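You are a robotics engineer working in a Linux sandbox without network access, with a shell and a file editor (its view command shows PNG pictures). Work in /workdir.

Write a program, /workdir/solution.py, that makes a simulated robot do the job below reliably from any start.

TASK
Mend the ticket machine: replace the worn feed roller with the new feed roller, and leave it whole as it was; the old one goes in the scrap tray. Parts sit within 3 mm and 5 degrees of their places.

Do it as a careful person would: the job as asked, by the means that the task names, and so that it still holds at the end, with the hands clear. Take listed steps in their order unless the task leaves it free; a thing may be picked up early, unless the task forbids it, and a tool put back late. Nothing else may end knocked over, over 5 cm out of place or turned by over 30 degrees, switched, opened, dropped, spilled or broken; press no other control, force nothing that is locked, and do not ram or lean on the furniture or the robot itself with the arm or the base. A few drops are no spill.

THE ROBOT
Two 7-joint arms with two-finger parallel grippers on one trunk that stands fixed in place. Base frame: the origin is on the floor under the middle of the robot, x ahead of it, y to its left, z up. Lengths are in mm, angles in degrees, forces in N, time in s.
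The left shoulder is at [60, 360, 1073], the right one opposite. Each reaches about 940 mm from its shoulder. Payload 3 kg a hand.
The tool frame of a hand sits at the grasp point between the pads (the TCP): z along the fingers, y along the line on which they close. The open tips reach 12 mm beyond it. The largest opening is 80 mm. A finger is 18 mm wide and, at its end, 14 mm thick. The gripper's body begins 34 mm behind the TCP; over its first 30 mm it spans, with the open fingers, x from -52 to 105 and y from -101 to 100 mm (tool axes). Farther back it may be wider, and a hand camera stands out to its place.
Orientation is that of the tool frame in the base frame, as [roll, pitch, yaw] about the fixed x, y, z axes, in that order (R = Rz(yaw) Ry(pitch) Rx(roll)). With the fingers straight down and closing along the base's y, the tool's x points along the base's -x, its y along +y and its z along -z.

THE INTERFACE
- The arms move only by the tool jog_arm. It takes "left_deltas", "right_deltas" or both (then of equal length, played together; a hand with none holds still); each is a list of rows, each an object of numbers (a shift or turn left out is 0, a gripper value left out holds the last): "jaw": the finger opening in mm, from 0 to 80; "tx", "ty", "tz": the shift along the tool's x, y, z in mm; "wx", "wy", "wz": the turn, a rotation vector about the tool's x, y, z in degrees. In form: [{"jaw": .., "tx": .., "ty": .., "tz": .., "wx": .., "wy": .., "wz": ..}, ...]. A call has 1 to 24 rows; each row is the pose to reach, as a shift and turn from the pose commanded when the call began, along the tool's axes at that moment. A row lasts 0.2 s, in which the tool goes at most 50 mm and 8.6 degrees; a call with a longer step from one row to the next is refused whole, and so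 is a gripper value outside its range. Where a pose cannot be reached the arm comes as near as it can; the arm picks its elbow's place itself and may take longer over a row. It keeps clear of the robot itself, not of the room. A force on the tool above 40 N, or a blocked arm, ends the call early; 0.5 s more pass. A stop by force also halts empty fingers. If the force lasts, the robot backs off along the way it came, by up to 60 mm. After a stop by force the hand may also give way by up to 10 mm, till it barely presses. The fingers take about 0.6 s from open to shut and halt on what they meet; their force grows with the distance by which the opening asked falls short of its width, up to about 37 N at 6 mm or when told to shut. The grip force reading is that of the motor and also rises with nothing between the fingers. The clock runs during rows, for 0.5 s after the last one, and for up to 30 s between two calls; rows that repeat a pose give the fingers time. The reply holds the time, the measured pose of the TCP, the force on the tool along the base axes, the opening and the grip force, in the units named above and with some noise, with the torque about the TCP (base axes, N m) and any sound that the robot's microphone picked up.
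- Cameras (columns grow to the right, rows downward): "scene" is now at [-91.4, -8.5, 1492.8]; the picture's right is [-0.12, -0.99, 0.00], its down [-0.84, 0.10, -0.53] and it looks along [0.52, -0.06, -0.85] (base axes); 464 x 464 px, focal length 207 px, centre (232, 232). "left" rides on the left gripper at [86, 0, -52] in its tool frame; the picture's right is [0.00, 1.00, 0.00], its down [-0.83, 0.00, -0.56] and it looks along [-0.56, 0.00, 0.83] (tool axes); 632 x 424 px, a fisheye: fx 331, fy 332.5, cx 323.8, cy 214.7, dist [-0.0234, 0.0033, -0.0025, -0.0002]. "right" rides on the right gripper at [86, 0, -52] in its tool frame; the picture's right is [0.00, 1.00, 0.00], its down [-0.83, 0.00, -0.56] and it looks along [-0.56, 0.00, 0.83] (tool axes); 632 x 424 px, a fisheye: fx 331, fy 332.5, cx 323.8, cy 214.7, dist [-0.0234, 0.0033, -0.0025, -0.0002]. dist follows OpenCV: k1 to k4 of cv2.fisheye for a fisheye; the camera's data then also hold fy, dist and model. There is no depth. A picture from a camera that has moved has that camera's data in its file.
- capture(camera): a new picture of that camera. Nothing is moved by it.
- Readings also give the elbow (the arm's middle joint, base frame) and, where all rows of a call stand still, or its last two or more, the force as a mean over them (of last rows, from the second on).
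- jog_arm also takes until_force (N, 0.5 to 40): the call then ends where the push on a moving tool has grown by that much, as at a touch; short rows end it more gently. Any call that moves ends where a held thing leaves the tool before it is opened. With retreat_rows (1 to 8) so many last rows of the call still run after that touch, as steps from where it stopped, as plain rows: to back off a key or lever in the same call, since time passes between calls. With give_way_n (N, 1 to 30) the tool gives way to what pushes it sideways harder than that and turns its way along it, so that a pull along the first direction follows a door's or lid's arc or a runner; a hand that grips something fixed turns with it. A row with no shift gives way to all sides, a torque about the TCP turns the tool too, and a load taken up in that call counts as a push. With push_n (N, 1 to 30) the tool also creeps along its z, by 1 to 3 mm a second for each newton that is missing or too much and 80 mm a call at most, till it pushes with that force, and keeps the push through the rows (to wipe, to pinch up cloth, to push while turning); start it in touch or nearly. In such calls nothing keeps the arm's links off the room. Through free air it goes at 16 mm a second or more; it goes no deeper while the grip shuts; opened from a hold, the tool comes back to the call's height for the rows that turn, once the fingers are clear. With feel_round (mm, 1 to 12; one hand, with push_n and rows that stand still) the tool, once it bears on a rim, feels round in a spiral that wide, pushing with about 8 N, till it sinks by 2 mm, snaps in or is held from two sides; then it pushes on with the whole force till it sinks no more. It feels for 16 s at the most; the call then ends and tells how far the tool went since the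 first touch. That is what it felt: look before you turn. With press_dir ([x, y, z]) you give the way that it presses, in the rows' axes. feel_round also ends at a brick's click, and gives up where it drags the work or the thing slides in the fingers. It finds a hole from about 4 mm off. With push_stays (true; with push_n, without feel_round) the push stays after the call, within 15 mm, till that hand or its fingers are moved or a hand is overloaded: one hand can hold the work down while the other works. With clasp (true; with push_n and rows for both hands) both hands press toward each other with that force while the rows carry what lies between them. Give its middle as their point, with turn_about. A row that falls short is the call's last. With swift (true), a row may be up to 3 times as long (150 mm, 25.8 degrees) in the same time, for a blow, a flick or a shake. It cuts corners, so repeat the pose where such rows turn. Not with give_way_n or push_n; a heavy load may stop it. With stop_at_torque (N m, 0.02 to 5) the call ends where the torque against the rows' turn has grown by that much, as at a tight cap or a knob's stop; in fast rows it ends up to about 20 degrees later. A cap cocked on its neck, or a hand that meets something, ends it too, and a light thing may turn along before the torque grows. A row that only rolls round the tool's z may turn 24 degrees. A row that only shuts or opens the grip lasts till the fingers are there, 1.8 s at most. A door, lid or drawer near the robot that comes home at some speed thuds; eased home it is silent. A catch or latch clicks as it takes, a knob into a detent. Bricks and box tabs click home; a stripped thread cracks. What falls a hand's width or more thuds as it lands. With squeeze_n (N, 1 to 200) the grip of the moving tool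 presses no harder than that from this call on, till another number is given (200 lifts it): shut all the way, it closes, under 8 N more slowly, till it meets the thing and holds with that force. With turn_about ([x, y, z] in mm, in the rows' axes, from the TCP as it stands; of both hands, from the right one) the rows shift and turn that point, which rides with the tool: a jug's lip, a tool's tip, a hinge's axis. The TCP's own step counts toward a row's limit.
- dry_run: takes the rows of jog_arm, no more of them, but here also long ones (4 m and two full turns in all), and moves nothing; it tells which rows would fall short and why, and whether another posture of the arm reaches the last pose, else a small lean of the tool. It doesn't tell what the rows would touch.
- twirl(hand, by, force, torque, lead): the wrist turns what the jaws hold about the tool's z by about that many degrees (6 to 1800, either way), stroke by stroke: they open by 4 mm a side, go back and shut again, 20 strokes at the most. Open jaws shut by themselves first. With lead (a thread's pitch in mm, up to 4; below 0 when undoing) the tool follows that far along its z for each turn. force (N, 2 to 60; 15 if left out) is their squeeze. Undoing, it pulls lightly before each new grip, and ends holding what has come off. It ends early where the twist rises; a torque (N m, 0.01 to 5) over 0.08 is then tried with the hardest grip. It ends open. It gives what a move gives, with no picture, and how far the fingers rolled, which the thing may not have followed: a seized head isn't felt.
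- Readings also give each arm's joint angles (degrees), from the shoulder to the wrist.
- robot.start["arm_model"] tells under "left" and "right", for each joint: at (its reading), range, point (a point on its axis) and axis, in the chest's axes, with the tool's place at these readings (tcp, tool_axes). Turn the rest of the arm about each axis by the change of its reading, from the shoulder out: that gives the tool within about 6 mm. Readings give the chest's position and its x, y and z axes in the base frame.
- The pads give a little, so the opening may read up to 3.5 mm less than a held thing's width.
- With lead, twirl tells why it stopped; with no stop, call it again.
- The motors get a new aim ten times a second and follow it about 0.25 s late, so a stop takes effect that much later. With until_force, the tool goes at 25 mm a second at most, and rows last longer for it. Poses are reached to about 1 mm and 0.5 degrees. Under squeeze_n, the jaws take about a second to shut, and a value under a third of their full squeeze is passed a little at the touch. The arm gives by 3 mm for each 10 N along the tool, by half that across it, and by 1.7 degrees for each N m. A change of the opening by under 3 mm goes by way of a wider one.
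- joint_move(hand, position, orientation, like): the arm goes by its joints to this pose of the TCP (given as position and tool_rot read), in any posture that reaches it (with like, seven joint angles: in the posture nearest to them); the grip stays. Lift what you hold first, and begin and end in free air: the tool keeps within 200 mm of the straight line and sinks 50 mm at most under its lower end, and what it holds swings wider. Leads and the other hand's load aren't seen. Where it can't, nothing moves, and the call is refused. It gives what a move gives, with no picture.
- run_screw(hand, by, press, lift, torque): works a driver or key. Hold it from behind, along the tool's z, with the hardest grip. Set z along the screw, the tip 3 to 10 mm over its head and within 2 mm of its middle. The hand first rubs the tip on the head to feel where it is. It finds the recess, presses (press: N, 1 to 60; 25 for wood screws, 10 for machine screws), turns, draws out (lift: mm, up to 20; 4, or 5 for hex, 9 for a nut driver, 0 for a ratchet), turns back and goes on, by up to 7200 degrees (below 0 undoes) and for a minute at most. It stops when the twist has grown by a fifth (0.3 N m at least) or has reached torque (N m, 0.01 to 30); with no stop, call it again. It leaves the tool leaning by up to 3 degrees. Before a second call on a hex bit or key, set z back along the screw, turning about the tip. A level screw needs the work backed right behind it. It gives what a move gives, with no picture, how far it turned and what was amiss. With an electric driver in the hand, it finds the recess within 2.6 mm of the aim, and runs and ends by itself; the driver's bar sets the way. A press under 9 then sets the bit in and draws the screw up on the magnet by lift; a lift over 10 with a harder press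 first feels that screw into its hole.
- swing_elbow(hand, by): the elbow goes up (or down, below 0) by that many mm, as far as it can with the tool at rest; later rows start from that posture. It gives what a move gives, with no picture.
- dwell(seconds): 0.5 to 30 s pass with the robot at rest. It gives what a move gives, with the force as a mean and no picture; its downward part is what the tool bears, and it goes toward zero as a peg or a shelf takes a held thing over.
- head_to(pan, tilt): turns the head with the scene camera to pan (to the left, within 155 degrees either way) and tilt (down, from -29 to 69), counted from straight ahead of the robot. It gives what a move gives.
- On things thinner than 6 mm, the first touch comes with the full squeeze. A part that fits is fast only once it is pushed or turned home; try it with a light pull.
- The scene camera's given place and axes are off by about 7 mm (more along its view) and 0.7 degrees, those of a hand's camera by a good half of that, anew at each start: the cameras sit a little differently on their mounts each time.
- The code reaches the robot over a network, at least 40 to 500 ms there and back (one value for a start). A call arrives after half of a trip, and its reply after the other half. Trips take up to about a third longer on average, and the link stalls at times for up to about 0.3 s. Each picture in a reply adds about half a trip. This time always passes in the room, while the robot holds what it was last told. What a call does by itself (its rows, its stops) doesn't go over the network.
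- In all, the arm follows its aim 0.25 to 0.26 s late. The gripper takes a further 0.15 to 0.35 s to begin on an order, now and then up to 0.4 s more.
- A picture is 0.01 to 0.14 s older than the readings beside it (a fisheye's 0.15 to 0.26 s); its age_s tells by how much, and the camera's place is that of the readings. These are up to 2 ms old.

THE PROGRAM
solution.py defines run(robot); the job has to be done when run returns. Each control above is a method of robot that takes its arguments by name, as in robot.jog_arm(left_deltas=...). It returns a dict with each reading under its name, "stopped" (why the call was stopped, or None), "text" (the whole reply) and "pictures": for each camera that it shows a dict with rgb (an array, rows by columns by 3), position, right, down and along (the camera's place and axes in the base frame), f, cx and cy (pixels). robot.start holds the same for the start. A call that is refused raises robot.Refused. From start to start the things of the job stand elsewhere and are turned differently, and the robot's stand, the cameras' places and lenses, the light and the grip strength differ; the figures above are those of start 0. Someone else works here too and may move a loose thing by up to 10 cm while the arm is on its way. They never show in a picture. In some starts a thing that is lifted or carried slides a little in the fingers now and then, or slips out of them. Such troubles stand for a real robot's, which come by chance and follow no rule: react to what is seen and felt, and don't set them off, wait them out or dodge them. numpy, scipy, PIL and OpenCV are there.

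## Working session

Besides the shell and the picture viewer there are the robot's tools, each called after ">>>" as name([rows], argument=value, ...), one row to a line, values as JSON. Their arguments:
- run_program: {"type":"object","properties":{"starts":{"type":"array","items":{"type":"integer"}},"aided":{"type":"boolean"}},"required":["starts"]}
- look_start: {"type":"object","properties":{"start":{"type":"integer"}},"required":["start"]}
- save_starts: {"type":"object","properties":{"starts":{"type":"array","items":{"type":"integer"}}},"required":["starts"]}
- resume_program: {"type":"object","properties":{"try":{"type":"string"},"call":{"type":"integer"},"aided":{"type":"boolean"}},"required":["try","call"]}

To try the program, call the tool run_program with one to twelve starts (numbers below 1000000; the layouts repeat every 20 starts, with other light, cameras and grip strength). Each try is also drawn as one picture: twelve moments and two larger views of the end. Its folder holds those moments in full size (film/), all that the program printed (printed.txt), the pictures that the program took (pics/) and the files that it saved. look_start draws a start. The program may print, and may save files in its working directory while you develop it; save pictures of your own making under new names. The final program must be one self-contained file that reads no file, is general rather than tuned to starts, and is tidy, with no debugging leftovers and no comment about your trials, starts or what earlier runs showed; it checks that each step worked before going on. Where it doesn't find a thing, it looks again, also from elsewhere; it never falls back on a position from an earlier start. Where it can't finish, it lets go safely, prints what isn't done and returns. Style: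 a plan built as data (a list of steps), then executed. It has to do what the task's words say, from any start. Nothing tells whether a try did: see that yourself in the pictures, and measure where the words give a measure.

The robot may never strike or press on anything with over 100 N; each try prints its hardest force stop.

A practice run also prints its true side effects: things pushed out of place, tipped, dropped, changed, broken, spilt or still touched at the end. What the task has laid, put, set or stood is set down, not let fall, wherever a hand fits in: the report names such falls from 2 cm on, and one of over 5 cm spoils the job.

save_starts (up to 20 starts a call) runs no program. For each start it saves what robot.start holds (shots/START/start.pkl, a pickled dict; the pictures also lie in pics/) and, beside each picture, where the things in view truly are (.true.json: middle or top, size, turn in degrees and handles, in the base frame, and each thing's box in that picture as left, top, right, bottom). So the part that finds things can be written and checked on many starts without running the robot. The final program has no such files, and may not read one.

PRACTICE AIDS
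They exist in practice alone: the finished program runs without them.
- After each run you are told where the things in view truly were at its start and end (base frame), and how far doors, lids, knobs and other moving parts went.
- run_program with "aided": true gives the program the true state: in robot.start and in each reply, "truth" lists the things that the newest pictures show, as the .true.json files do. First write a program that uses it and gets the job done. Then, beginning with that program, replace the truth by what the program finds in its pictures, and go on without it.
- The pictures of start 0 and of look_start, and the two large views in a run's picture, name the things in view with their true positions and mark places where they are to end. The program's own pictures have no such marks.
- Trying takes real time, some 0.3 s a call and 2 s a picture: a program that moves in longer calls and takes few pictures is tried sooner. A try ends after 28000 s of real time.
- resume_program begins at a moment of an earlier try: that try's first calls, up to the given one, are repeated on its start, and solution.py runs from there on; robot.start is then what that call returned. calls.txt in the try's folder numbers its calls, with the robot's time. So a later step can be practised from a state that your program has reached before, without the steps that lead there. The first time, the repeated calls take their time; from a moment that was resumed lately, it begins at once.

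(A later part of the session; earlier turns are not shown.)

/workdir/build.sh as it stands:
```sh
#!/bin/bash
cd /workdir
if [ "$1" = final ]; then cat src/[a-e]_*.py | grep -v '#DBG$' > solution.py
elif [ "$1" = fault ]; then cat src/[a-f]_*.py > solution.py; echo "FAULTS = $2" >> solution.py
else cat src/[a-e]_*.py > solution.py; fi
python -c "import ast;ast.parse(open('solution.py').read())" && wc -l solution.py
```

>>> run_program(starts=[103,106,123,143,110,111], aided=true)

```text
start 103: the program ran to its end; ended at 238 s after 114 calls; force stops 0; side effects: none; picture: runs/027_start103/film.png
truly, at the start (base frame, mm): ticket machine middle [377.0, -65.0, 824.0], turned -86.0 degrees; new feed roller middle [362.0, 54.0, 799.0], turned -90.0 degrees; bearing clip middle [339.0, -18.0, 846.0], turned -86.0 degrees; bearing clip middle [346.0, -117.0, 846.0], turned -86.0 degrees; worn feed roller middle [341.0, -63.0, 831.0], turned 4.0 degrees; kiosk scrap top [346.0, 162.0, 784.0], turned -101.0 degrees; rubber stamp middle [610.0, -310.0, 909.0], turned -80.0 degrees; ink pad middle [630.0, -450.0, 878.0], turned -90.0 degrees; stapler arm middle [870.0, -372.0, 911.0], turned to -0.0 degrees (shut 0.0, open 9.0); parcel scale tare button middle [526.0, -100.0, 844.0], slid to -0.0 (shut 0.0, open 2.0); stapler middle [870.0, -370.0, 886.0], turned -75.0 degrees; parcel scale middle [645.0, -40.0, 970.0], turned -90.0 degrees; marker pen middle [550.0, -620.0, 879.0], turned -20.0 degrees; top supply unit drawer middle [712.0, -510.0, 744.0], slid to 0.0 (shut 0.0, open 445.0); scrap tray middle [346.0, 162.0, 791.0], turned -101.0 degrees; label roll middle [870.0, -570.0, 898.0], turned -90.0 degrees
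truly, at the end (base frame, mm): ticket machine middle [377.0, -65.0, 824.0], turned -86.0 degrees; new feed roller middle [342.0, -63.0, 831.0], turned -176.0 degrees; bearing clip middle [338.0, -18.0, 846.0], turned -86.0 degrees; bearing clip middle [345.0, -117.0, 846.0], turned -86.0 degrees; worn feed roller middle [347.0, 161.0, 792.0], turned 79.0 degrees; kiosk scrap top [346.0, 162.0, 784.0], turned -101.0 degrees; scrap tray middle [346.0, 162.0, 791.0], turned -101.0 degrees; marker pen middle [550.0, -620.0, 879.0], turned -20.0 degrees; ink pad middle [630.0, -450.0, 878.0], turned -90.0 degrees; rubber stamp middle [610.0, -310.0, 909.0], turned -80.0 degrees; parcel scale tare button middle [526.0, -100.0, 844.0], slid to -0.0 (shut 0.0, open 2.0); parcel scale middle [645.0, -40.0, 970.0], turned -90.0 degrees; calculator middle [670.0, -720.0, 880.0], turned -98.0 degrees
truly, parts that move: stapler arm turns from 0 (shut) to 9 (open) degrees: -0 at the start, -0 to -0 on the way, -0 at the end; parcel scale tare button slides from 0 (shut) to 2 (open) mm: -0 at the start, -0 to -0 on the way, -0 at the end; top supply unit drawer slides from 0 (shut) to 445 (open) mm: 0 at the start, 0 to 0 on the way, 0 at the end
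Done: the new roller is clipped in, and the worn one is in the scrap tray.

start 106: the program ran to its end; ended at 270 s after 121 calls; force stops 0; side effects: none; picture: runs/027_start106/film.png
truly, at the start (base frame, mm): ticket machine middle [475.0, -166.0, 824.0], turned -92.0 degrees; new feed roller middle [462.0, -46.0, 799.0], turned -90.0 degrees; bearing clip middle [442.0, -115.0, 846.0], turned -92.0 degrees; bearing clip middle [438.0, -214.0, 846.0], turned -92.0 degrees; worn feed roller middle [440.0, -159.0, 831.0], turned -2.0 degrees; kiosk scrap top [475.0, 47.0, 784.0], turned -78.0 degrees; rubber stamp middle [710.0, -410.0, 909.0], turned -80.0 degrees; parcel scale tare button middle [626.0, -200.0, 844.0], slid to -0.0 (shut 0.0, open 2.0); scrap tray middle [475.0, 47.0, 791.0], turned -78.0 degrees; parcel scale middle [745.0, -140.0, 970.0], turned -90.0 degrees; ink pad middle [730.0, -550.0, 878.0], turned -90.0 degrees
truly, at the end (base frame, mm): ticket machine middle [471.0, -162.0, 824.0], turned -93.0 degrees; new feed roller middle [437.0, -155.0, 831.0], turned 177.0 degrees; bearing clip middle [439.0, -111.0, 846.0], turned -93.0 degrees; bearing clip middle [434.0, -210.0, 846.0], turned -93.0 degrees; worn feed roller middle [476.0, 46.0, 792.0], turned -78.0 degrees; kiosk scrap top [475.0, 47.0, 784.0], turned -78.0 degrees; scrap tray middle [475.0, 47.0, 791.0], turned -78.0 degrees; parcel scale tare button middle [626.0, -200.0, 844.0], slid to -0.0 (shut 0.0, open 2.0); parcel scale middle [745.0, -140.0, 970.0], turned -90.0 degrees; rubber stamp middle [710.0, -410.0, 909.0], turned -80.0 degrees; ink pad middle [730.0, -550.0, 878.0], turned -90.0 degrees; marker pen middle [650.0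, -720.0, 879.0], turned -20.0 degrees
truly, parts that move: parcel scale tare button slides from 0 (shut) to 2 (open) mm: -0 at the start, -0 to -0 on the way, -0 at the end
the new roller did not go home: trying again
Done: the new roller is clipped in, and the worn one is in the scrap tray.

start 123: the program ran to its end; ended at 261 s after 114 calls; force stops 0; side effects: none; picture: runs/027_start123/film.png
truly, at the start (base frame, mm): ticket machine middle [377.0, -65.0, 824.0], turned -86.0 degrees; new feed roller middle [362.0, 54.0, 799.0], turned -90.0 degrees; bearing clip middle [339.0, -18.0, 846.0], turned -86.0 degrees; bearing clip middle [346.0, -117.0, 846.0], turned -86.0 degrees; worn feed roller middle [341.0, -63.0, 831.0], turned 4.0 degrees; kiosk scrap top [346.0, 162.0, 784.0], turned -101.0 degrees; rubber stamp middle [610.0, -310.0, 909.0], turned -80.0 degrees; scrap tray middle [346.0, 162.0, 791.0], turned -101.0 degrees; parcel scale tare button middle [526.0, -100.0, 844.0], slid to -0.0 (shut 0.0, open 2.0); ink pad middle [630.0, -450.0, 878.0], turned -90.0 degrees; parcel scale middle [645.0, -40.0, 970.0], turned -90.0 degrees; marker pen middle [550.0, -620.0, 879.0], turned -20.0 degrees
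truly, at the end (base frame, mm): ticket machine middle [377.0, -65.0, 824.0], turned -86.0 degrees; new feed roller middle [342.0, -63.0, 831.0], turned -176.0 degrees; bearing clip middle [339.0, -18.0, 846.0], turned -86.0 degrees; bearing clip middle [345.0, -117.0, 846.0], turned -86.0 degrees; worn feed roller middle [346.0, 162.0, 792.0], turned 79.0 degrees; kiosk scrap top [346.0, 162.0, 784.0], turned -101.0 degrees; scrap tray middle [346.0, 162.0, 791.0], turned -101.0 degrees; marker pen middle [550.0, -620.0, 879.0], turned -20.0 degrees; ink pad middle [630.0, -450.0, 878.0], turned -90.0 degrees; rubber stamp middle [610.0, -310.0, 909.0], turned -80.0 degrees; parcel scale tare button middle [526.0, -100.0, 844.0], slid to -0.0 (shut 0.0, open 2.0); parcel scale middle [645.0, -40.0, 970.0], turned -90.0 degrees; calculator middle [670.0, -720.0, 880.0], turned -98.0 degrees
truly, parts that move: parcel scale tare button slides from 0 (shut) to 2 (open) mm: -0 at the start, -0 to -0 on the way, -0 at the end
Done: the new roller is clipped in, and the worn one is in the scrap tray.

start 143: the program ran to its end; ended at 268 s after 114 calls; force stops 0; side effects: none; picture: runs/027_start143/film.png
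truly, at the start (base frame, mm): ticket machine middle [377.0, -65.0, 824.0], turned -86.0 degrees; new feed roller middle [362.0, 54.0, 799.0], turned -90.0 degrees; bearing clip middle [339.0, -18.0, 846.0], turned -86.0 degrees; bearing clip middle [346.0, -117.0, 846.0], turned -86.0 degrees; worn feed roller middle [341.0, -63.0, 831.0], turned 4.0 degrees; kiosk scrap top [346.0, 162.0, 784.0], turned -101.0 degrees; rubber stamp middle [610.0, -310.0, 909.0], turned -80.0 degrees; parcel scale tare button middle [526.0, -100.0, 844.0], slid to -0.0 (shut 0.0, open 2.0); ink pad middle [630.0, -450.0, 878.0], turned -90.0 degrees; parcel scale middle [645.0, -40.0, 970.0], turned -90.0 degrees; scrap tray middle [346.0, 162.0, 791.0], turned -101.0 degrees; marker pen middle [550.0, -620.0, 879.0], turned -20.0 degrees; stapler arm middle [870.0, -372.0, 911.0], turned to -0.0 degrees (shut 0.0, open 9.0)
truly, at the end (base frame, mm): ticket machine middle [377.0, -65.0, 824.0], turned -86.0 degrees; new feed roller middle [342.0, -62.0, 831.0], turned -176.0 degrees; bearing clip middle [339.0, -18.0, 846.0], turned -86.0 degrees; bearing clip middle [345.0, -116.0, 846.0], turned -86.0 degrees; worn feed roller middle [345.0, 163.0, 792.0], turned 78.0 degrees; kiosk scrap top [346.0, 162.0, 784.0], turned -101.0 degrees; scrap tray middle [346.0, 162.0, 791.0], turned -101.0 degrees; marker pen middle [550.0, -620.0, 879.0], turned -20.0 degrees; ink pad middle [630.0, -450.0, 878.0], turned -90.0 degrees; rubber stamp middle [610.0, -310.0, 909.0], turned -80.0 degrees; parcel scale tare button middle [526.0, -100.0, 844.0], slid to -0.0 (shut 0.0, open 2.0); parcel scale middle [645.0, -40.0, 970.0], turned -90.0 degrees; calculator middle [670.0, -720.0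, 880.0], turned -98.0 degrees
truly, parts that move: parcel scale tare button slides from 0 (shut) to 2 (open) mm: -0 at the start, -0 to -0 on the way, -0 at the end; stapler arm turns from 0 (shut) to 9 (open) degrees: -0 at the start, -0 to -0 on the way, -0 at the end
Done: the new roller is clipped in, and the worn one is in the scrap tray.

start 110: the program ran to its end; ended at 263 s after 114 calls; force stops 0; side effects: none; picture: runs/027_start110/film.png
truly, at the start (base frame, mm): ticket machine middle [529.0, 38.0, 824.0], turned -92.0 degrees; new feed roller middle [512.0, 154.0, 799.0], turned -90.0 degrees; bearing clip middle [496.0, 89.0, 846.0], turned -92.0 degrees; bearing clip middle [492.0, -10.0, 846.0], turned -92.0 degrees; worn feed roller middle [494.0, 45.0, 831.0], turned -164.0 degrees; kiosk scrap top [488.0, 235.0, 784.0], turned -100.0 degrees; rubber stamp middle [760.0, -210.0, 909.0], turned -80.0 degrees; parcel scale tare button middle [676.0, 0.0, 844.0], slid to -0.0 (shut 0.0, open 2.0); parcel scale middle [795.0, 60.0, 970.0], turned -90.0 degrees; scrap tray middle [488.0, 235.0, 791.0], turned -100.0 degrees; ink pad middle [780.0, -350.0, 878.0], turned -90.0 degrees
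truly, at the end (base frame, mm): ticket machine middle [527.0, 40.0, 824.0], turned -93.0 degrees; new feed roller middle [493.0, 48.0, 831.0], turned 177.0 degrees; bearing clip middle [495.0, 92.0, 846.0], turned -93.0 degrees; bearing clip middle [489.0, -7.0, 846.0], turned -93.0 degrees; worn feed roller middle [487.0, 233.0, 793.0], turned -100.0 degrees; kiosk scrap top [487.0, 235.0, 784.0], turned -100.0 degrees; scrap tray middle [487.0, 235.0, 791.0], turned -100.0 degrees; parcel scale tare button middle [676.0, 0.0, 844.0], slid to -0.0 (shut 0.0, open 2.0); marker pen middle [700.0, -520.0, 879.0], turned -20.0 degrees; parcel scale middle [795.0, 60.0, 970.0], turned -90.0 degrees
truly, parts that move: parcel scale tare button slides from 0 (shut) to 2 (open) mm: -0 at the start, -0 to -0 on the way, -0 at the end
Done: the new roller is clipped in, and the worn one is in the scrap tray.

start 111: the program ran to its end; ended at 259 s after 114 calls; force stops 0; side effects: none; picture: runs/027_start111/film.png
truly, at the start (base frame, mm): ticket machine middle [458.0, -8.0, 824.0], turned -98.0 degrees; new feed roller middle [462.0, 104.0, 799.0], turned -90.0 degrees; bearing clip middle [430.0, 45.0, 846.0], turned -98.0 degrees; bearing clip middle [417.0, -53.0, 846.0], turned -98.0 degrees; worn feed roller middle [424.0, 2.0, 831.0], turned -8.0 degrees; kiosk scrap top [455.0, 215.0, 784.0], turned -83.0 degrees; rubber stamp middle [710.0, -260.0, 909.0], turned -80.0 degrees; parcel scale tare button middle [626.0, -50.0, 844.0], slid to -0.0 (shut 0.0, open 2.0); scrap tray middle [455.0, 215.0, 791.0], turned -83.0 degrees; parcel scale middle [745.0, 10.0, 970.0], turned -90.0 degrees; ink pad middle [730.0, -400.0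, 878.0], turned -90.0 degrees
truly, at the end (base frame, mm): ticket machine middle [458.0, -8.0, 824.0], turned -98.0 degrees; new feed roller middle [424.0, 3.0, 831.0], turned -8.0 degrees; bearing clip middle [430.0, 46.0, 846.0], turned -98.0 degrees; bearing clip middle [416.0, -52.0, 846.0], turned -98.0 degrees; worn feed roller middle [456.0, 215.0, 793.0], turned 97.0 degrees; kiosk scrap top [455.0, 215.0, 784.0], turned -83.0 degrees; scrap tray middle [455.0, 215.0, 791.0], turned -83.0 degrees; marker pen middle [650.0, -570.0, 879.0], turned -20.0 degrees; parcel scale tare button middle [626.0, -50.0, 844.0], slid to -0.0 (shut 0.0, open 2.0); parcel scale middle [745.0, 10.0, 970.0], turned -90.0 degrees; ink pad middle [730.0, -400.0, 878.0], turned -90.0 degrees
truly, parts that move: parcel scale tare button slides from 0 (shut) to 2 (open) mm: -0 at the start, -0 to -0 on the way, -0 at the end
Done: the new roller is clipped in, and the worn one is in the scrap tray.
```

```bash
cd /workdir && for s in 103 106 123 143 110 111; do echo == $s; grep -E "held|  !|after" runs/027_start$s/log.txt | cut -c1-230; done
```

```text
== 103
  ! spot 0.96 0.97 scrap tray [345.8 162.2 791. ] yaw 78.8 lean 0 TRUE off [-0.2  0.2 -0. ] yaw -101.0 tilt 0 [0.96 0.96 0.52 0.52]
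  ! spot 0.98 0.81 new roller [361.5  53.6 797.1] yaw 90.0 lean 90 TRUE off [-0.5 -0.4 -1.9] yaw -90.0 tilt 90 [0.97 0.97 0.97 0.97 0.98 0.98 0.82 0.82 0.82 0.82 0.82 0.82]
  measure 1.0 change [-1.44 -0.    0.62  0.03  0.91 -0.12] held gear side clip [338.8 -19.5 868.7] yaw 4.0 lean 1 TRUE off [ 1.8 -1.5 -0.3] yaw -86.0 tilt 0
  measure 0.98 change [ 0.64 -1.16  1.14 -0.06  2.12  0.05] held gear side clip [468.2 236.6 812.6] yaw 0.2 lean 3 TRUE off [ 0.2 -0.4 -0.4] yaw -90.0 tilt 0
  measure 1.0 change [-0.09 -0.05  0.22 -0.1   2.5   0.34] held far side clip [ 344.2 -116.3  870.9] yaw 4.2 lean 2 TRUE off [-0.8 -0.3 -0.1] yaw -86.0 tilt 0
  measure 1.0 change [ 0.11  0.02 -0.29  0.1  -1.77 -0.04] held far side clip [405.5 291.5 817.3] yaw -0.5 lean 2 TRUE off [-0.5 -0.5  0.3] yaw -90.0 tilt 3
  measure 0.91 change [ 0.2   0.64 -0.03  0.    0.12  0.06] held worn roller [343.1 -63.3 855.3] yaw 4.2 lean 90 TRUE off [ 0.1 -0.3  0.3] yaw 4.0 tilt 90
  measure 0.87 change [ 0.13  0.01 -0.09  0.    0.14 -0.01] held worn roller [342.5 162.2 827.6] yaw 78.8 lean 90 TRUE off [0.5 0.2 0.6] yaw 77.0 tilt 90
  measure 0.83 change [ 0.09 -0.2  -0.02  0.    0.05  0.14] held new roller [362.   52.9 822.2] yaw 89.7 lean 90 TRUE off [ 0.  -0.1  0.2] yaw -90.0 tilt 90
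  measure 0.83 change [-0.15 -0.02  0.14  0.   -0.02  0.01] held new roller [340.3 -62.4 860.9] yaw 4.5 lean 90 TRUE off [ 0.3 -0.4 -0.1] yaw -172.0 tilt 90
  after touch [-0.13 -0.66 -0.06]
  after feel [-0.03 -0.67 -0.16]
  measure 1.0 change [-0.44 -0.   -0.11 -0.06  0.09  0.07] held far side clip [405.7 291.4 812.9] yaw -0.6 lean 1 TRUE off [ 0.7 -0.6 -0.1] yaw -91.0 tilt 0
  measure 1.0 change [ 0.14 -0.01  0.08 -0.19  0.    0.15] held far side clip [ 346.3 -118.6  876.8] yaw 4.2 lean 0 TRUE off [ 0.3 -0.6 -1.2] yaw -86.0 tilt 1
  after touch [0.71 0.26 5.55]
   jog 6 None {'push_n': 8, 'press_dir': [-0.015707317311820675, 0.005235317883555824, 0.9998629264201788], 'feel_round': 3} t 173.9 at [ 345.3 -116.6  850.5] -86.0 err [-0.25 -0.58  5.7  -0.2  -0.7   0.2 ] F [0.7, -0.5, -0.4] gap
  after feel [ 0.11  0.05 -0.13]
  measure 1.0 change [-0.53 -0.    0.27  0.03  0.23 -0.12] held far side clip [ 345.8 -118.2  845.6] yaw 4.1 lean 0 TRUE off [ 0.8 -1.2 -0.4] yaw -86.0 tilt 0
  after look [ 0.1  -0.46 -0.41]
  measure 1.0 change [-0.6  -0.   -0.03 -0.04  0.17  0.05] held gear side clip [471.1 235.5 814.3] yaw 0.4 lean 0 TRUE off [ 0.1 -0.5 -0.7] yaw -90.0 tilt 0
  measure 1.0 change [-0.13  0.04 17.03  0.39 -0.1  -0.17] held gear side clip [338.6 -19.7 860.5] yaw 4.1 lean 1 TRUE off [-0.4 -0.7 -0.5] yaw -86.0 tilt 1
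  after touch [ 0.56 -0.19  4.51]
   jog 6 None {'push_n': 8, 'press_dir': [-0.00523596383141958, -0.005235892058123138, 0.9999725846827562], 'feel_round': 3} t 202.5 at [338.4 -17.8 866.3] -86.1 err [ 0.2  -0.52  5.8  -0.   -0.1   0.1 ] F [-0.3, 0.0, -0.4] gap 31
  after feel [ 0.07  0.   -1.29]
  measure 1.0 change [-0.1   0.   -0.82 -0.14  0.41  0.05] held gear side clip [338.4 -18.9 845.5] yaw 3.9 lean 0 TRUE off [ 0.4 -0.9 -0.5] yaw -86.0 tilt 0
  after look [ 0.12  0.06 -0.48]
== 106
  ! spot 0.97 0.97 scrap tray [475.   47.1 790.3] yaw -77.6 lean 0 TRUE off [ 0.   0.1 -0.7] yaw -78.0 tilt 0 [0.97 0.97 0.55 0.55]
  ! spot 0.94 0.83 new roller [461.7 -46.1 798.1] yaw 89.9 lean 90 TRUE off [-0.3 -0.1 -0.9] yaw -90.0 tilt 90 [0.94 0.94 0.94 0.94 0.94 0.94 0.81 0.81 0.81 0.81 0.82 0.82]
  measure 0.88 change [-1.25  0.04  0.53  0.29  0.6  -0.15] held gear side clip [ 441.8 -116.1  869.7] yaw -2.1 lean 1 TRUE off [-0.2 -1.1 -1.3] yaw -92.0 tilt 0
  measure 1.0 change [ 0.82  0.22 -0.61 -0.13  0.02  0.16] held gear side clip [412.3 139.8 815.4] yaw 0.0 lean 1 TRUE off [ 0.3 -0.2 -0.6] yaw -90.0 tilt 1
  measure 0.94 change [-0.09 -0.13 -0.04 -0.08  1.16  0.17] held far side clip [ 436.9 -214.7  869. ] yaw -2.2 lean 1 TRUE off [-0.1  0.3 -1. ] yaw -92.0 tilt 0
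  measure 1.0 change [-0.13 -0.01 -0.09  0.02 -0.18  0.04] held far side clip [495.  159.1 815.1] yaw -0.1 lean 1 TRUE off [ 0.   0.1 -0.9] yaw -90.0 tilt 0
  measure 0.95 change [ 0.23 -0.33  0.19 -0.    0.01 -0.08] held worn roller [ 439.3 -158.9  854.8] yaw -2.5 lean 90 TRUE off [ 0.3  0.1 -1.2] yaw -2.0 tilt 90
  measure 0.93 change [ 0.08  0.   -0.25  0.   -0.22 -0.04] held worn roller [474.9  47.3 827.6] yaw -77.2 lean 90 TRUE off [-0.1  0.3 -0.4] yaw -77.0 tilt 90
  measure 0.8 change [-0.13 -0.23  0.3   0.    0.14 -0.12] held new roller [462.7 -46.5 822.6] yaw 90.1 lean 90 TRUE off [ 0.7 -0.5 -0.4] yaw -90.0 tilt 90
  measure 0.79 change [-0.03  0.    0.04 -0.    0.    0.01] held new roller [ 438.9 -159.5  860.5] yaw -2.4 lean 90 TRUE off [-0.1 -0.5 -0.5] yaw -178.0 tilt 90
  after touch [ 0.08 -0.49  2.62]
  after feel [-2.97  4.14 -0.78]
  ! setback the new roller did not go home
  measure 0.83 change [ 0.13 -0.02 -0.57 -0.01 -0.29  0.43] held new roller [ 438.7 -159.3  858.5] yaw -2.2 lean 90 TRUE off [-0.3 -0.3 -0.5] yaw 178.0 tilt 90
  after touch [ 0.32  0.99 -0.21]
  after feel [ 0.45  0.59 -0.31]
  measure 1.0 change [ 0.11  1.2  -0.56  0.31  0.19  0.08] held far side clip [495.4 159.5 813.1] yaw 0.1 lean 0 TRUE off [-0.6 -0.5 -0.9] yaw -90.0 tilt 0
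  measure 0.88 change [-0.05  0.03  0.21  0.1   1.04  0.06] held far side clip [ 434.9 -209.7  875.7] yaw -2.6 lean 1 TRUE off [-0.1  0.3 -1.3] yaw -93.0 tilt 1
  after touch [-0.13  0.03  5.67]
   jog 6 None {'push_n': 8, 'press_dir': [0.020942419883356954, -0.0034898858576847235, 0.9997745924687871], 'feel_round': 3} t 204.9 at [ 434.  -210.6  849.6] -93.2 err [-0.7  -0.28  5.51  0.2   1.    0.1 ] F [0.2, 0.0, 1.1] gap 
  after feel [-0.4  -0.71  0.18]
  measure 0.87 change [-0.01 -0.   -0.17 -0.01  1.23  0.01] held far side clip [ 433.9 -210.1  845.7] yaw -3.1 lean 2 TRUE off [-0.1 -0.1 -0.3] yaw -93.0 tilt 0
  after look [-0.4  -0.63  0.36]
  measure 1.0 change [ 0.1   1.04 -0.73  0.09  1.4   0.02] held gear side clip [413.5 138.8 813.3] yaw 0.2 lean 1 TRUE off [-0.5 -0.2 -0.7] yaw -90.0 tilt 0
  measure 0.81 change [-0.64  0.07  2.01  0.1   0.39 -0.12] held gear side clip [ 440.4 -112.5  873. ] yaw -3.2 lean 0 TRUE off [-0.6 -0.5 -1. ] yaw -93.0 tilt 1
  after touch [-0.46 -0.13  5.3 ]
   jog 6 None {'push_n': 8, 'press_dir': [0.026176948307873153, -0.003489455256164604, 0.999651234721041], 'feel_round': 3} t 234.0 at [ 439.  -111.   852.5] -92.8 err [-0.24  0.3   5.71  0.2   1.    0.1 ] F [0.4, -0.6, 0.6] gap 3
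  after feel [-0.17 -0.38 -0.41]
  measure 0.9 change [ 0.38  0.01 -0.14 -0.08 -1.27 -0.02] held gear side clip [ 438.9 -111.2  845.1] yaw -2.7 lean 0 TRUE off [-0.1 -0.2 -0.9] yaw -93.0 tilt 0
  after look [-0.16 -0.17 -0.26]
== 123
  ! spot 0.97 0.97 scrap tray [345.9 162.1 790.8] yaw 78.8 lean 0 TRUE off [-0.1  0.1 -0.2] yaw -101.0 tilt 0 [0.97 0.97 0.54 0.54]
  ! spot 1.0 0.87 new roller [361.6  53.8 798. ] yaw 90.2 lean 90 TRUE off [-0.4 -0.2 -1. ] yaw -90.0 tilt 90 [1.   1.   1.   1.   1.   1.   0.83 0.83 0.83 0.83 0.83 0.83]
  measure 1.0 change [-0.51 -0.    0.44  0.03  0.32 -0.1 ] held gear side clip [339.2 -19.1 869.7] yaw 4.0 lean 0 TRUE off [ 0.2 -1.1 -0.3] yaw -86.0 tilt 0
  measure 1.0 change [ 0.42 -0.   -0.25 -0.03 -0.23  0.01] held gear side clip [445.5 248.4 815.5] yaw 0.4 lean 0 TRUE off [-0.5 -0.6 -0.5] yaw -90.0 tilt 0
  measure 0.93 change [-0.13  0.12 -0.04 -0.23  1.06  0.34] held far side clip [ 346.3 -116.5  869.1] yaw 3.9 lean 1 TRUE off [-0.7 -0.5 -0.9] yaw -86.0 tilt 0
  measure 1.0 change [-0.17  0.01 -0.03  0.15  0.12 -0.16] held far side clip [409.6 322.6 815.1] yaw -0.6 lean 1 TRUE off [-0.4 -0.4 -0.9] yaw -91.0 tilt 0
  measure 0.92 change [ 0.13 -0.43 -0.07 -0.02  0.14 -0.03] held worn roller [341.5 -63.2 854.6] yaw 4.1 lean 90 TRUE off [ 0.5 -0.2 -0.4] yaw 4.0 tilt 90
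  measure 0.91 change [ 0.19 -0.02 -0.12  0.01  0.13 -0.  ] held worn roller [345.2 161.3 827.3] yaw 78.8 lean 90 TRUE off [0.2 0.3 0.3] yaw 79.0 tilt 90
  measure 0.85 change [-0.28 -0.01 -0.    0.01  0.03  0.11] held new roller [362.2  53.5 823.3] yaw 89.9 lean 90 TRUE off [ 0.2 -0.5 -0.7] yaw -90.0 tilt 90
  measure 0.89 change [ 0.    0.01  0.02  0.   -0.01 -0.01] held new roller [341.4 -63.1 860.1] yaw 4.2 lean 90 TRUE off [-0.6 -0.1  0.1] yaw -174.0 tilt 90
  after touch [ 0.56 -0.71 -0.23]
  after feel [ 0.64 -1.12 -0.33]
  measure 1.0 change [-0.05 -0.25 -0.4  -0.09  0.85  0.16] held far side clip [409.9 324.2 813.5] yaw -0.5 lean 1 TRUE off [-0.1  0.2 -0.5] yaw -91.0 tilt 0
  measure 1.0 change [ 0.25 -0.01 -0.04  0.16 -0.45  0.18] held far side clip [ 345.3 -116.3  875.2] yaw 3.6 lean 0 TRUE off [ 0.3 -0.3  0.2] yaw -86.0 tilt 1
  after touch [-1.47  0.13  5.86]
   jog 6 None {'push_n': 8, 'press_dir': [0.01396218033914527, 0.0017451582382867672, 0.9999010010710561], 'feel_round': 3} t 188.6 at [ 345.7 -118.2  851. ] -85.8 err [ 0.6   1.05  5.59 -0.1   0.6   0.2 ] F [0.1, -0.7, 0.5] gap 3
  after feel [-0.42  0.72  0.27]
  measure 1.0 change [-0.31 -0.02  0.21  0.06  0.29  0.01] held far side clip [ 345.4 -117.5  845.9] yaw 3.9 lean 1 TRUE off [-0.6 -0.5 -0.1] yaw -86.0 tilt 0
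  after look [-0.44  0.43  0.06]
  measure 1.0 change [-0.51  0.07 -0.34  0.17  2.29  0.13] held gear side clip [446.8 248.4 813.9] yaw -0.4 lean 1 TRUE off [-0.2 -0.6 -0.1] yaw -90.0 tilt 0
  measure 1.0 change [-0.02  0.02 -0.02 -0.08  0.32  0.07] held gear side clip [339.9 -18.8 876.1] yaw 3.6 lean 0 TRUE off [-0.1  0.2  0.1] yaw -86.0 tilt 1
  after touch [-0.04 -0.05  5.91]
   jog 6 None {'push_n': 8, 'press_dir': [0.02094241988335696, -0.0034898858576847304, 0.9997745924687873], 'feel_round': 3} t 222.3 at [338.8 -18.8 850.8] -86.0 err [ 0.84 -0.27  5.88  0.1   0.1  -0.2 ] F [0.2, -0.5, 0.6] gap 32.
  after feel [-0.3   0.68  0.01]
  measure 1.0 change [ 0.07  0.01  0.09  0.06 -0.93 -0.11] held gear side clip [338.5 -18.3 845.7] yaw 3.9 lean 1 TRUE off [-0.5 -0.3 -0.3] yaw -86.0 tilt 1
  after look [-0.29  0.66 -0.09]
== 143
  ! spot 0.93 0.97 scrap tray [346.2 161.9 791.1] yaw 78.8 lean 0 TRUE off [ 0.2 -0.1  0.1] yaw -101.0 tilt 0 [0.93 0.93 0.54 0.54]
  ! spot 0.95 0.87 new roller [361.8  53.6 797.4] yaw 89.9 lean 89 TRUE off [-0.2 -0.4 -1.6] yaw -90.0 tilt 90 [0.95 0.95 0.94 0.94 0.95 0.95 0.83 0.83 0.83 0.83 0.83 0.83]
  measure 1.0 change [-0.37 -0.    0.06  0.01  0.12 -0.1 ] held gear side clip [340.2 -18.5 869.5] yaw 3.8 lean 0 TRUE off [ 1.2  0.5 -0.5] yaw -87.0 tilt 0
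  measure 1.0 change [ 0.16 -0.01 -0.09 -0.08 -0.05  0.03] held gear side clip [468.8 237.8 816.3] yaw 0.5 lean 0 TRUE off [ 0.8 -0.2  0.3] yaw -90.0 tilt 0
  measure 1.0 change [-0.04  0.65  0.05 -0.03  0.48  0.14] held far side clip [ 345.8 -117.8  869.6] yaw 4.0 lean 0 TRUE off [-0.2  0.2 -0.4] yaw -86.0 tilt 0
  measure 1.0 change [-0.27  0.03  0.16 -0.    0.27 -0.21] held far side clip [400.3 287.  815.5] yaw 0.4 lean 1 TRUE off [ 0.3  0.  -0.5] yaw -90.0 tilt 0
  measure 0.92 change [-0.3   0.72 -0.36  0.01  0.08  0.11] held worn roller [342.5 -62.1 856.9] yaw 4.0 lean 90 TRUE off [ 0.5 -0.1 -0.1] yaw 4.0 tilt 90
  measure 0.92 change [-0.09 -0.    0.1   0.01 -0.06  0.01] held worn roller [347.1 161.5 828.1] yaw 78.7 lean 90 TRUE off [0.1 0.5 0.1] yaw 79.0 tilt 90
  measure 0.77 change [-0.34  0.04  0.19  0.   -0.09  0.03] held new roller [359.7  53.4 821.6] yaw 90.0 lean 90 TRUE off [-0.3  0.4 -0.4] yaw -90.0 tilt 90
  measure 0.86 change [-0.04  0.01  0.12  0.    0.11  0.05] held new roller [341.7 -62.7 862.4] yaw 4.3 lean 90 TRUE off [ 0.7  0.3 -0.6] yaw -174.0 tilt 90
  after touch [ 0.63 -0.85  9.74]
   jog 6 None {'push_n': 8, 'press_dir': [-0.001745328365898302, -0.05582141997217105, 0.99843924347012], 'feel_round': 3} t 157.8 at [341.5 -67.8 836.6] -86.0 err [ 0.26 -1.74  9.92 -0.2  -0.09 -0.11] F [1.4, -0.5, 0.0] gap 16.1 
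  after feel [-0.53 -0.58 -0.26]
  measure 1.0 change [-0.16  0.01 -0.    0.03  0.02  0.04] held far side clip [401.3 288.  813.8] yaw -0.3 lean 1 TRUE off [ 0.3  0.  -0.2] yaw -90.0 tilt 0
  measure 0.91 change [ 0.26 -0.01 -0.1  -0.14 -0.14  0.14] held far side clip [ 346.6 -117.4  875.2] yaw 4.0 lean 0 TRUE off [ 0.6 -0.4 -0.8] yaw -86.0 tilt 1
  after touch [ 1.46 -0.54  5.38]
   jog 6 None {'push_n': 8, 'press_dir': [-0.017452406437283515, 0.0034901197721057516, 0.9998416037420751], 'feel_round': 3} t 196.0 at [ 345.6 -117.2  850.2] -85.8 err [ 0.62 -1.53  5.62 -0.3  -0.5   0.  ] F [0.7, -0.1, 1.7] gap
  after feel [-0.08  0.14 -0.22]
  measure 0.96 change [-0.29 -0.03  0.13 -0.24  0.06  0.15] held far side clip [ 345.8 -117.5  845.7] yaw 3.9 lean 1 TRUE off [-0.2 -0.5 -0.3] yaw -86.0 tilt 0
  after look [-0.08 -0.15 -0.35]
  measure 1.0 change [-0.05  0.01 -0.21  0.12 -0.   -0.19] held gear side clip [468.6 235.6 814. ] yaw 0.2 lean 1 TRUE off [-1.4 -0.4  0. ] yaw -90.0 tilt 0
  measure 0.96 change [-0.4   0.    0.21  0.05  0.15 -0.15] held gear side clip [338.  -17.5 876.7] yaw 3.9 lean 0 TRUE off [-1.  -0.5 -1.3] yaw -87.0 tilt 1
  after touch [-0.16  0.36  5.52]
   jog 6 None {'push_n': 8, 'press_dir': [-0.019197442399689672, -0.005234998906754179, 0.999802006895244], 'feel_round': 3} t 229.8 at [338.5 -17.6 851.6] -86.0 err [-0.77 -0.87  6.08  0.11 -0.8  -0.5 ] F [1.0, 0.9, -0.7] gap 32.
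  after feel [-1.01 -0.38 -0.57]
  measure 1.0 change [ 0.11 -0.07 -0.12 -0.47 -0.01  0.17] held gear side clip [337.5 -18.3 845.6] yaw 4.2 lean 1 TRUE off [-1.5 -0.3 -0.4] yaw -86.0 tilt 0
  after look [-1.03 -0.26 -0.46]
== 110
  ! spot 0.95 0.96 scrap tray [487.3 234.8 791.2] yaw 79.9 lean 0 TRUE off [-0.7 -0.2  0.2] yaw -100.0 tilt 0 [0.95 0.95 0.48 0.48]
  ! spot 0.96 0.79 new roller [511.4 153.7 798.4] yaw 89.8 lean 89 TRUE off [-0.6 -0.3 -0.6] yaw -90.0 tilt 90 [0.96 0.96 0.96 0.96 0.96 0.96 0.82 0.82 0.82 0.82 0.82 0.82]
  measure 0.76 change [-1.84  0.05  0.99  0.41 -0.96 -0.29] held gear side clip [496.5  86.8 869.9] yaw -2.1 lean 1 TRUE off [ 1.5 -1.2 -1.1] yaw -92.0 tilt 0
  measure 1.0 change [ 0.76 -0.06 -0.49 -0.36 -0.39  0.01] held gear side clip [618.5 306.1 816.3] yaw 0.4 lean 1 TRUE off [ 1.5 -0.9 -0.7] yaw -90.0 tilt 1
  measure 0.85 change [-0.18 -0.   -0.01  0.02  0.06 -0.05] held far side clip [492.  -10.2 871. ] yaw -2.1 lean 0 TRUE off [ 0.  -0.2  0. ] yaw -92.0 tilt 0
  measure 1.0 change [-0.26 -0.01  0.02 -0.04  0.1   0.  ] held far side clip [533.5 330.5 815. ] yaw -0.0 lean 0 TRUE off [ 0.5 -0.5 -0. ] yaw -90.0 tilt 0
  measure 0.9 change [-0.55  0.93 -0.19  0.01  0.19 -0.01] held worn roller [495.1  45.8 855.1] yaw -2.0 lean 90 TRUE off [ 0.1 -0.2  0.1] yaw 178.0 tilt 90
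  measure 0.89 change [-0.07  0.03  0.09  0.    0.03 -0.05] held worn roller [487.1 236.9 828.3] yaw 79.5 lean 90 TRUE off [ 0.1 -0.1  0.3] yaw -99.0 tilt 90
  measure 0.82 change [ 0.07 -0.18  0.18  0.    0.27 -0.24] held new roller [512.2 153.1 823.7] yaw 90.1 lean 90 TRUE off [ 0.2  0.1 -0.3] yaw -90.0 tilt 90
  measure 0.83 change [-0.03 -0.    0.03  0.   -0.05 -0.02] held new roller [492.5  44.3 861. ] yaw -2.4 lean 90 TRUE off [-0.5 -0.7 -0. ] yaw 178.0 tilt 90
  after touch [ 0.42  0.56 10.65]
  after feel [-1.47  2.22 -1.07]
  measure 1.0 change [-0.02 -0.46 -0.49 -0.04 -1.63 -0.16] held far side clip [533.2 332.6 813.4] yaw 0.3 lean 2 TRUE off [ 0.2 -0.4 -0.6] yaw -90.0 tilt 0
  measure 0.94 change [ 0.3  -0.06 -0.07 -0.02 -0.18 -0.09] held far side clip [489.8  -7.4 875.9] yaw -2.6 lean 1 TRUE off [-0.2 -0.4 -0.1] yaw -93.0 tilt 2
  after touch [0.01 0.25 5.97]
   jog 6 None {'push_n': 8, 'press_dir': [-0.036643708706556276, 0.0017441561925094946, 0.9993268717148587], 'feel_round': 3} t 197.1 at [489.3  -8.6 850.1] -93.0 err [-1.16 -0.43  6.16  0.13 -0.8  -0.9 ] F [-1.2, 0.7, 1.0] gap 33
  after feel [-0.45 -0.74 -0.24]
  measure 0.92 change [-0.43  0.07  0.15 -0.09  0.51 -0.02] held far side clip [489.2  -8.5 845.8] yaw -2.6 lean 0 TRUE off [ 0.2 -0.5 -0.2] yaw -93.0 tilt 1
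  after look [-0.37 -1.13 -0.39]
  measure 1.0 change [-0.84 -0.75 -0.2  -0.01  2.6  -0.01] held gear side clip [615.1 306.1 814. ] yaw 0.6 lean 1 TRUE off [ 0.1 -0.9 -0. ] yaw -90.0 tilt 0
  measure 0.86 change [ 0.3  -0.02 -0.15 -0.06 -2.24  0.15] held gear side clip [498.1  90.4 876.3] yaw -3.5 lean 2 TRUE off [ 0.1 -0.6  0.3] yaw -93.0 tilt 1
  after touch [-0.41 -1.4   5.53]
   jog 6 None {'push_n': 8, 'press_dir': [-0.01919744239968967, 0.0034900081304802474, 0.9998096209021794], 'feel_round': 3} t 227.2 at [494.3  90.1 851. ] -93.3 err [ 0.88 -0.34  5.52 -0.1  -0.6   0.  ] F [-0.8, 1.3, 0.3] gap 32.
  after feel [-0.76 -0.47  0.02]
  measure 0.9 change [-0.1   0.    0.12 -0.13  0.47  0.09] held gear side clip [494.2  90.9 846.1] yaw -3.5 lean 0 TRUE off [-0.8 -0.1  0.1] yaw -93.0 tilt 1
  after look [-0.75 -0.53 -0.09]
== 111
  ! spot 0.96 0.97 scrap tray [454.7 215.4 790.7] yaw -83.2 lean 0 TRUE off [-0.3  0.4 -0.3] yaw -83.0 tilt 0 [0.96 0.96 0.6  0.6 ]
  ! spot 0.92 0.84 new roller [461.5 103.7 797.5] yaw 90.3 lean 89 TRUE off [-0.5 -0.3 -1.5] yaw -90.0 tilt 90 [0.92 0.92 0.92 0.92 0.92 0.92 0.76 0.76 0.76 0.76 0.76 0.76]
  measure 0.88 change [-0.55 -0.    0.38 -0.01  0.27  0.01] held gear side clip [429.   43.7 869.5] yaw -7.5 lean 0 TRUE off [-1.  -1.3 -0.5] yaw -98.0 tilt 0
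  measure 1.0 change [ 0.39 -0.01 -0.22 -0.1  -0.18  0.06] held gear side clip [424.2 318.5 816.2] yaw -0.0 lean 0 TRUE off [-0.8 -0.5 -0.8] yaw -90.0 tilt 0
  measure 0.85 change [ 0.3   0.   -0.22  0.   -0.14  0.02] held far side clip [414.4 -52.5 869.4] yaw -7.2 lean 0 TRUE off [-0.6 -0.5 -0.6] yaw -97.0 tilt 0
  measure 1.0 change [-0.17 -0.01  0.05 -0.03  0.05 -0.02] held far side clip [510.6 328.9 815.1] yaw -0.4 lean 0 TRUE off [-0.4 -0.1 -0.9] yaw -91.0 tilt 0
  measure 0.86 change [ 0.22 -0.15  0.81 -0.01  1.24 -0.07] held worn roller [422.4   2.3 853.8] yaw -7.4 lean 89 TRUE off [-0.6  0.3 -1.2] yaw -8.0 tilt 90
  measure 0.93 change [ 0.    0.01 -0.75 -0.01 -1.07 -0.1 ] held worn roller [456.1 215.4 826. ] yaw 96.5 lean 91 TRUE off [ 0.1 -0.6 -0. ] yaw 89.0 tilt 89
  measure 0.78 change [-0.   -0.07  0.1   0.01  0.12 -0.04] held new roller [462.1 104.8 822. ] yaw 90.3 lean 90 TRUE off [ 0.1 -0.2 -0. ] yaw -90.0 tilt 90
  measure 0.8 change [-0.16  0.01  0.1  -0.01  0.02 -0.04] held new roller [422.4   1.6 860.9] yaw -7.3 lean 90 TRUE off [-0.6 -0.4 -0.1] yaw -13.0 tilt 90
  after touch [ 0.88 -0.23 10.92]
   jog 6 None {'push_n': 8, 'press_dir': [0.001745328365898316, -0.048849695393178176, 0.998804616073078], 'feel_round': 3} t 154.2 at [423.8   5.2 835.6] -98.0 err [ 1.12 -1.4  11.14 -0.2   0.17  0.51] F [1.0, -0.3, 0.3] gap 15.8
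  after feel [-0.03  0.89 -0.31]
  measure 1.0 change [-0.03  0.   -0.14  0.06 -0.05 -0.11] held far side clip [512.  327.5 813.2] yaw 0.5 lean 1 TRUE off [ 0.  -0.5 -0.8] yaw -90.0 tilt 0
  measure 0.88 change [ 0.28  0.01 -0.04  0.12 -0.09 -0.12] held far side clip [416.  -50.5 875.8] yaw -7.6 lean 0 TRUE off [ 0.  -0.5 -0.2] yaw -98.0 tilt 1
  after touch [-0.42 -0.91  5.99]
   jog 6 None {'push_n': 8, 'press_dir': [-0.010471784116245796, -0.005235676740200788, 0.9999314623645437], 'feel_round': 3} t 189.2 at [416.1 -52.  850.5] -98.0 err [ 1.51  0.35  6.02 -0.3  -0.6  -0.  ] F [0.2, -1.2, -0.6] gap 3
  after feel [-0.   0.6 -0. ]
  measure 0.96 change [-0.48  0.01  0.29  0.09  0.18 -0.04] held far side clip [415.7 -52.9 845.4] yaw -7.6 lean 1 TRUE off [-0.3 -0.9 -0.6] yaw -98.0 tilt 0
  after look [ 0.    0.14 -0.3 ]
  measure 1.0 change [-0.14  0.03 -0.61 -0.12 -0.16  0.02] held gear side clip [423.5 316.3 812. ] yaw 0.3 lean 0 TRUE off [-0.5 -0.7 -1. ] yaw -90.0 tilt 0
  measure 0.96 change [-0.31  0.16  0.91  0.62  0.15 -0.5 ] held gear side clip [427.2  45.9 875.6] yaw -6.9 lean 1 TRUE off [-0.8 -1.1 -0.4] yaw -97.0 tilt 1
  after touch [ 0.22 -0.68  5.41]
   jog 6 None {'push_n': 8, 'press_dir': [-0.0017453283658983073, -0.010471768166810464, 0.9999436463623115], 'feel_round': 3} t 219.8 at [429.7  45.1 853.1] -98.2 err [-0.55 -0.28  5.5   0.5   0.2   0.  ] F [-0.5, -0.7, -0.3] gap
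  after feel [-0.07 -1.19 -0.09]
  measure 0.94 change [ 0.03 -0.02  0.14 -0.33 -0.68  0.14] held gear side clip [429.2  44.9 845.4] yaw -8.2 lean 1 TRUE off [-0.8 -1.1 -0.6] yaw -98.0 tilt 0
  after look [-0.05 -1.25 -0.23]
```

```bash
cd /workdir && ./build.sh final && awk 'length>120' solution.py; grep -nE "log\(|pickle|open\(|DBG|truth|FAULT" solution.py; python -m pyflakes solution.py 2>/dev/null; cp solution.py final_028.py
```

```text
1306 solution.py
285:        light = ramp(np.log(total / np.percentile(total, 90)), -0.95, -0.35)
482:            contrasts.append(np.log((outer + 1) / (inner + 1)))
```

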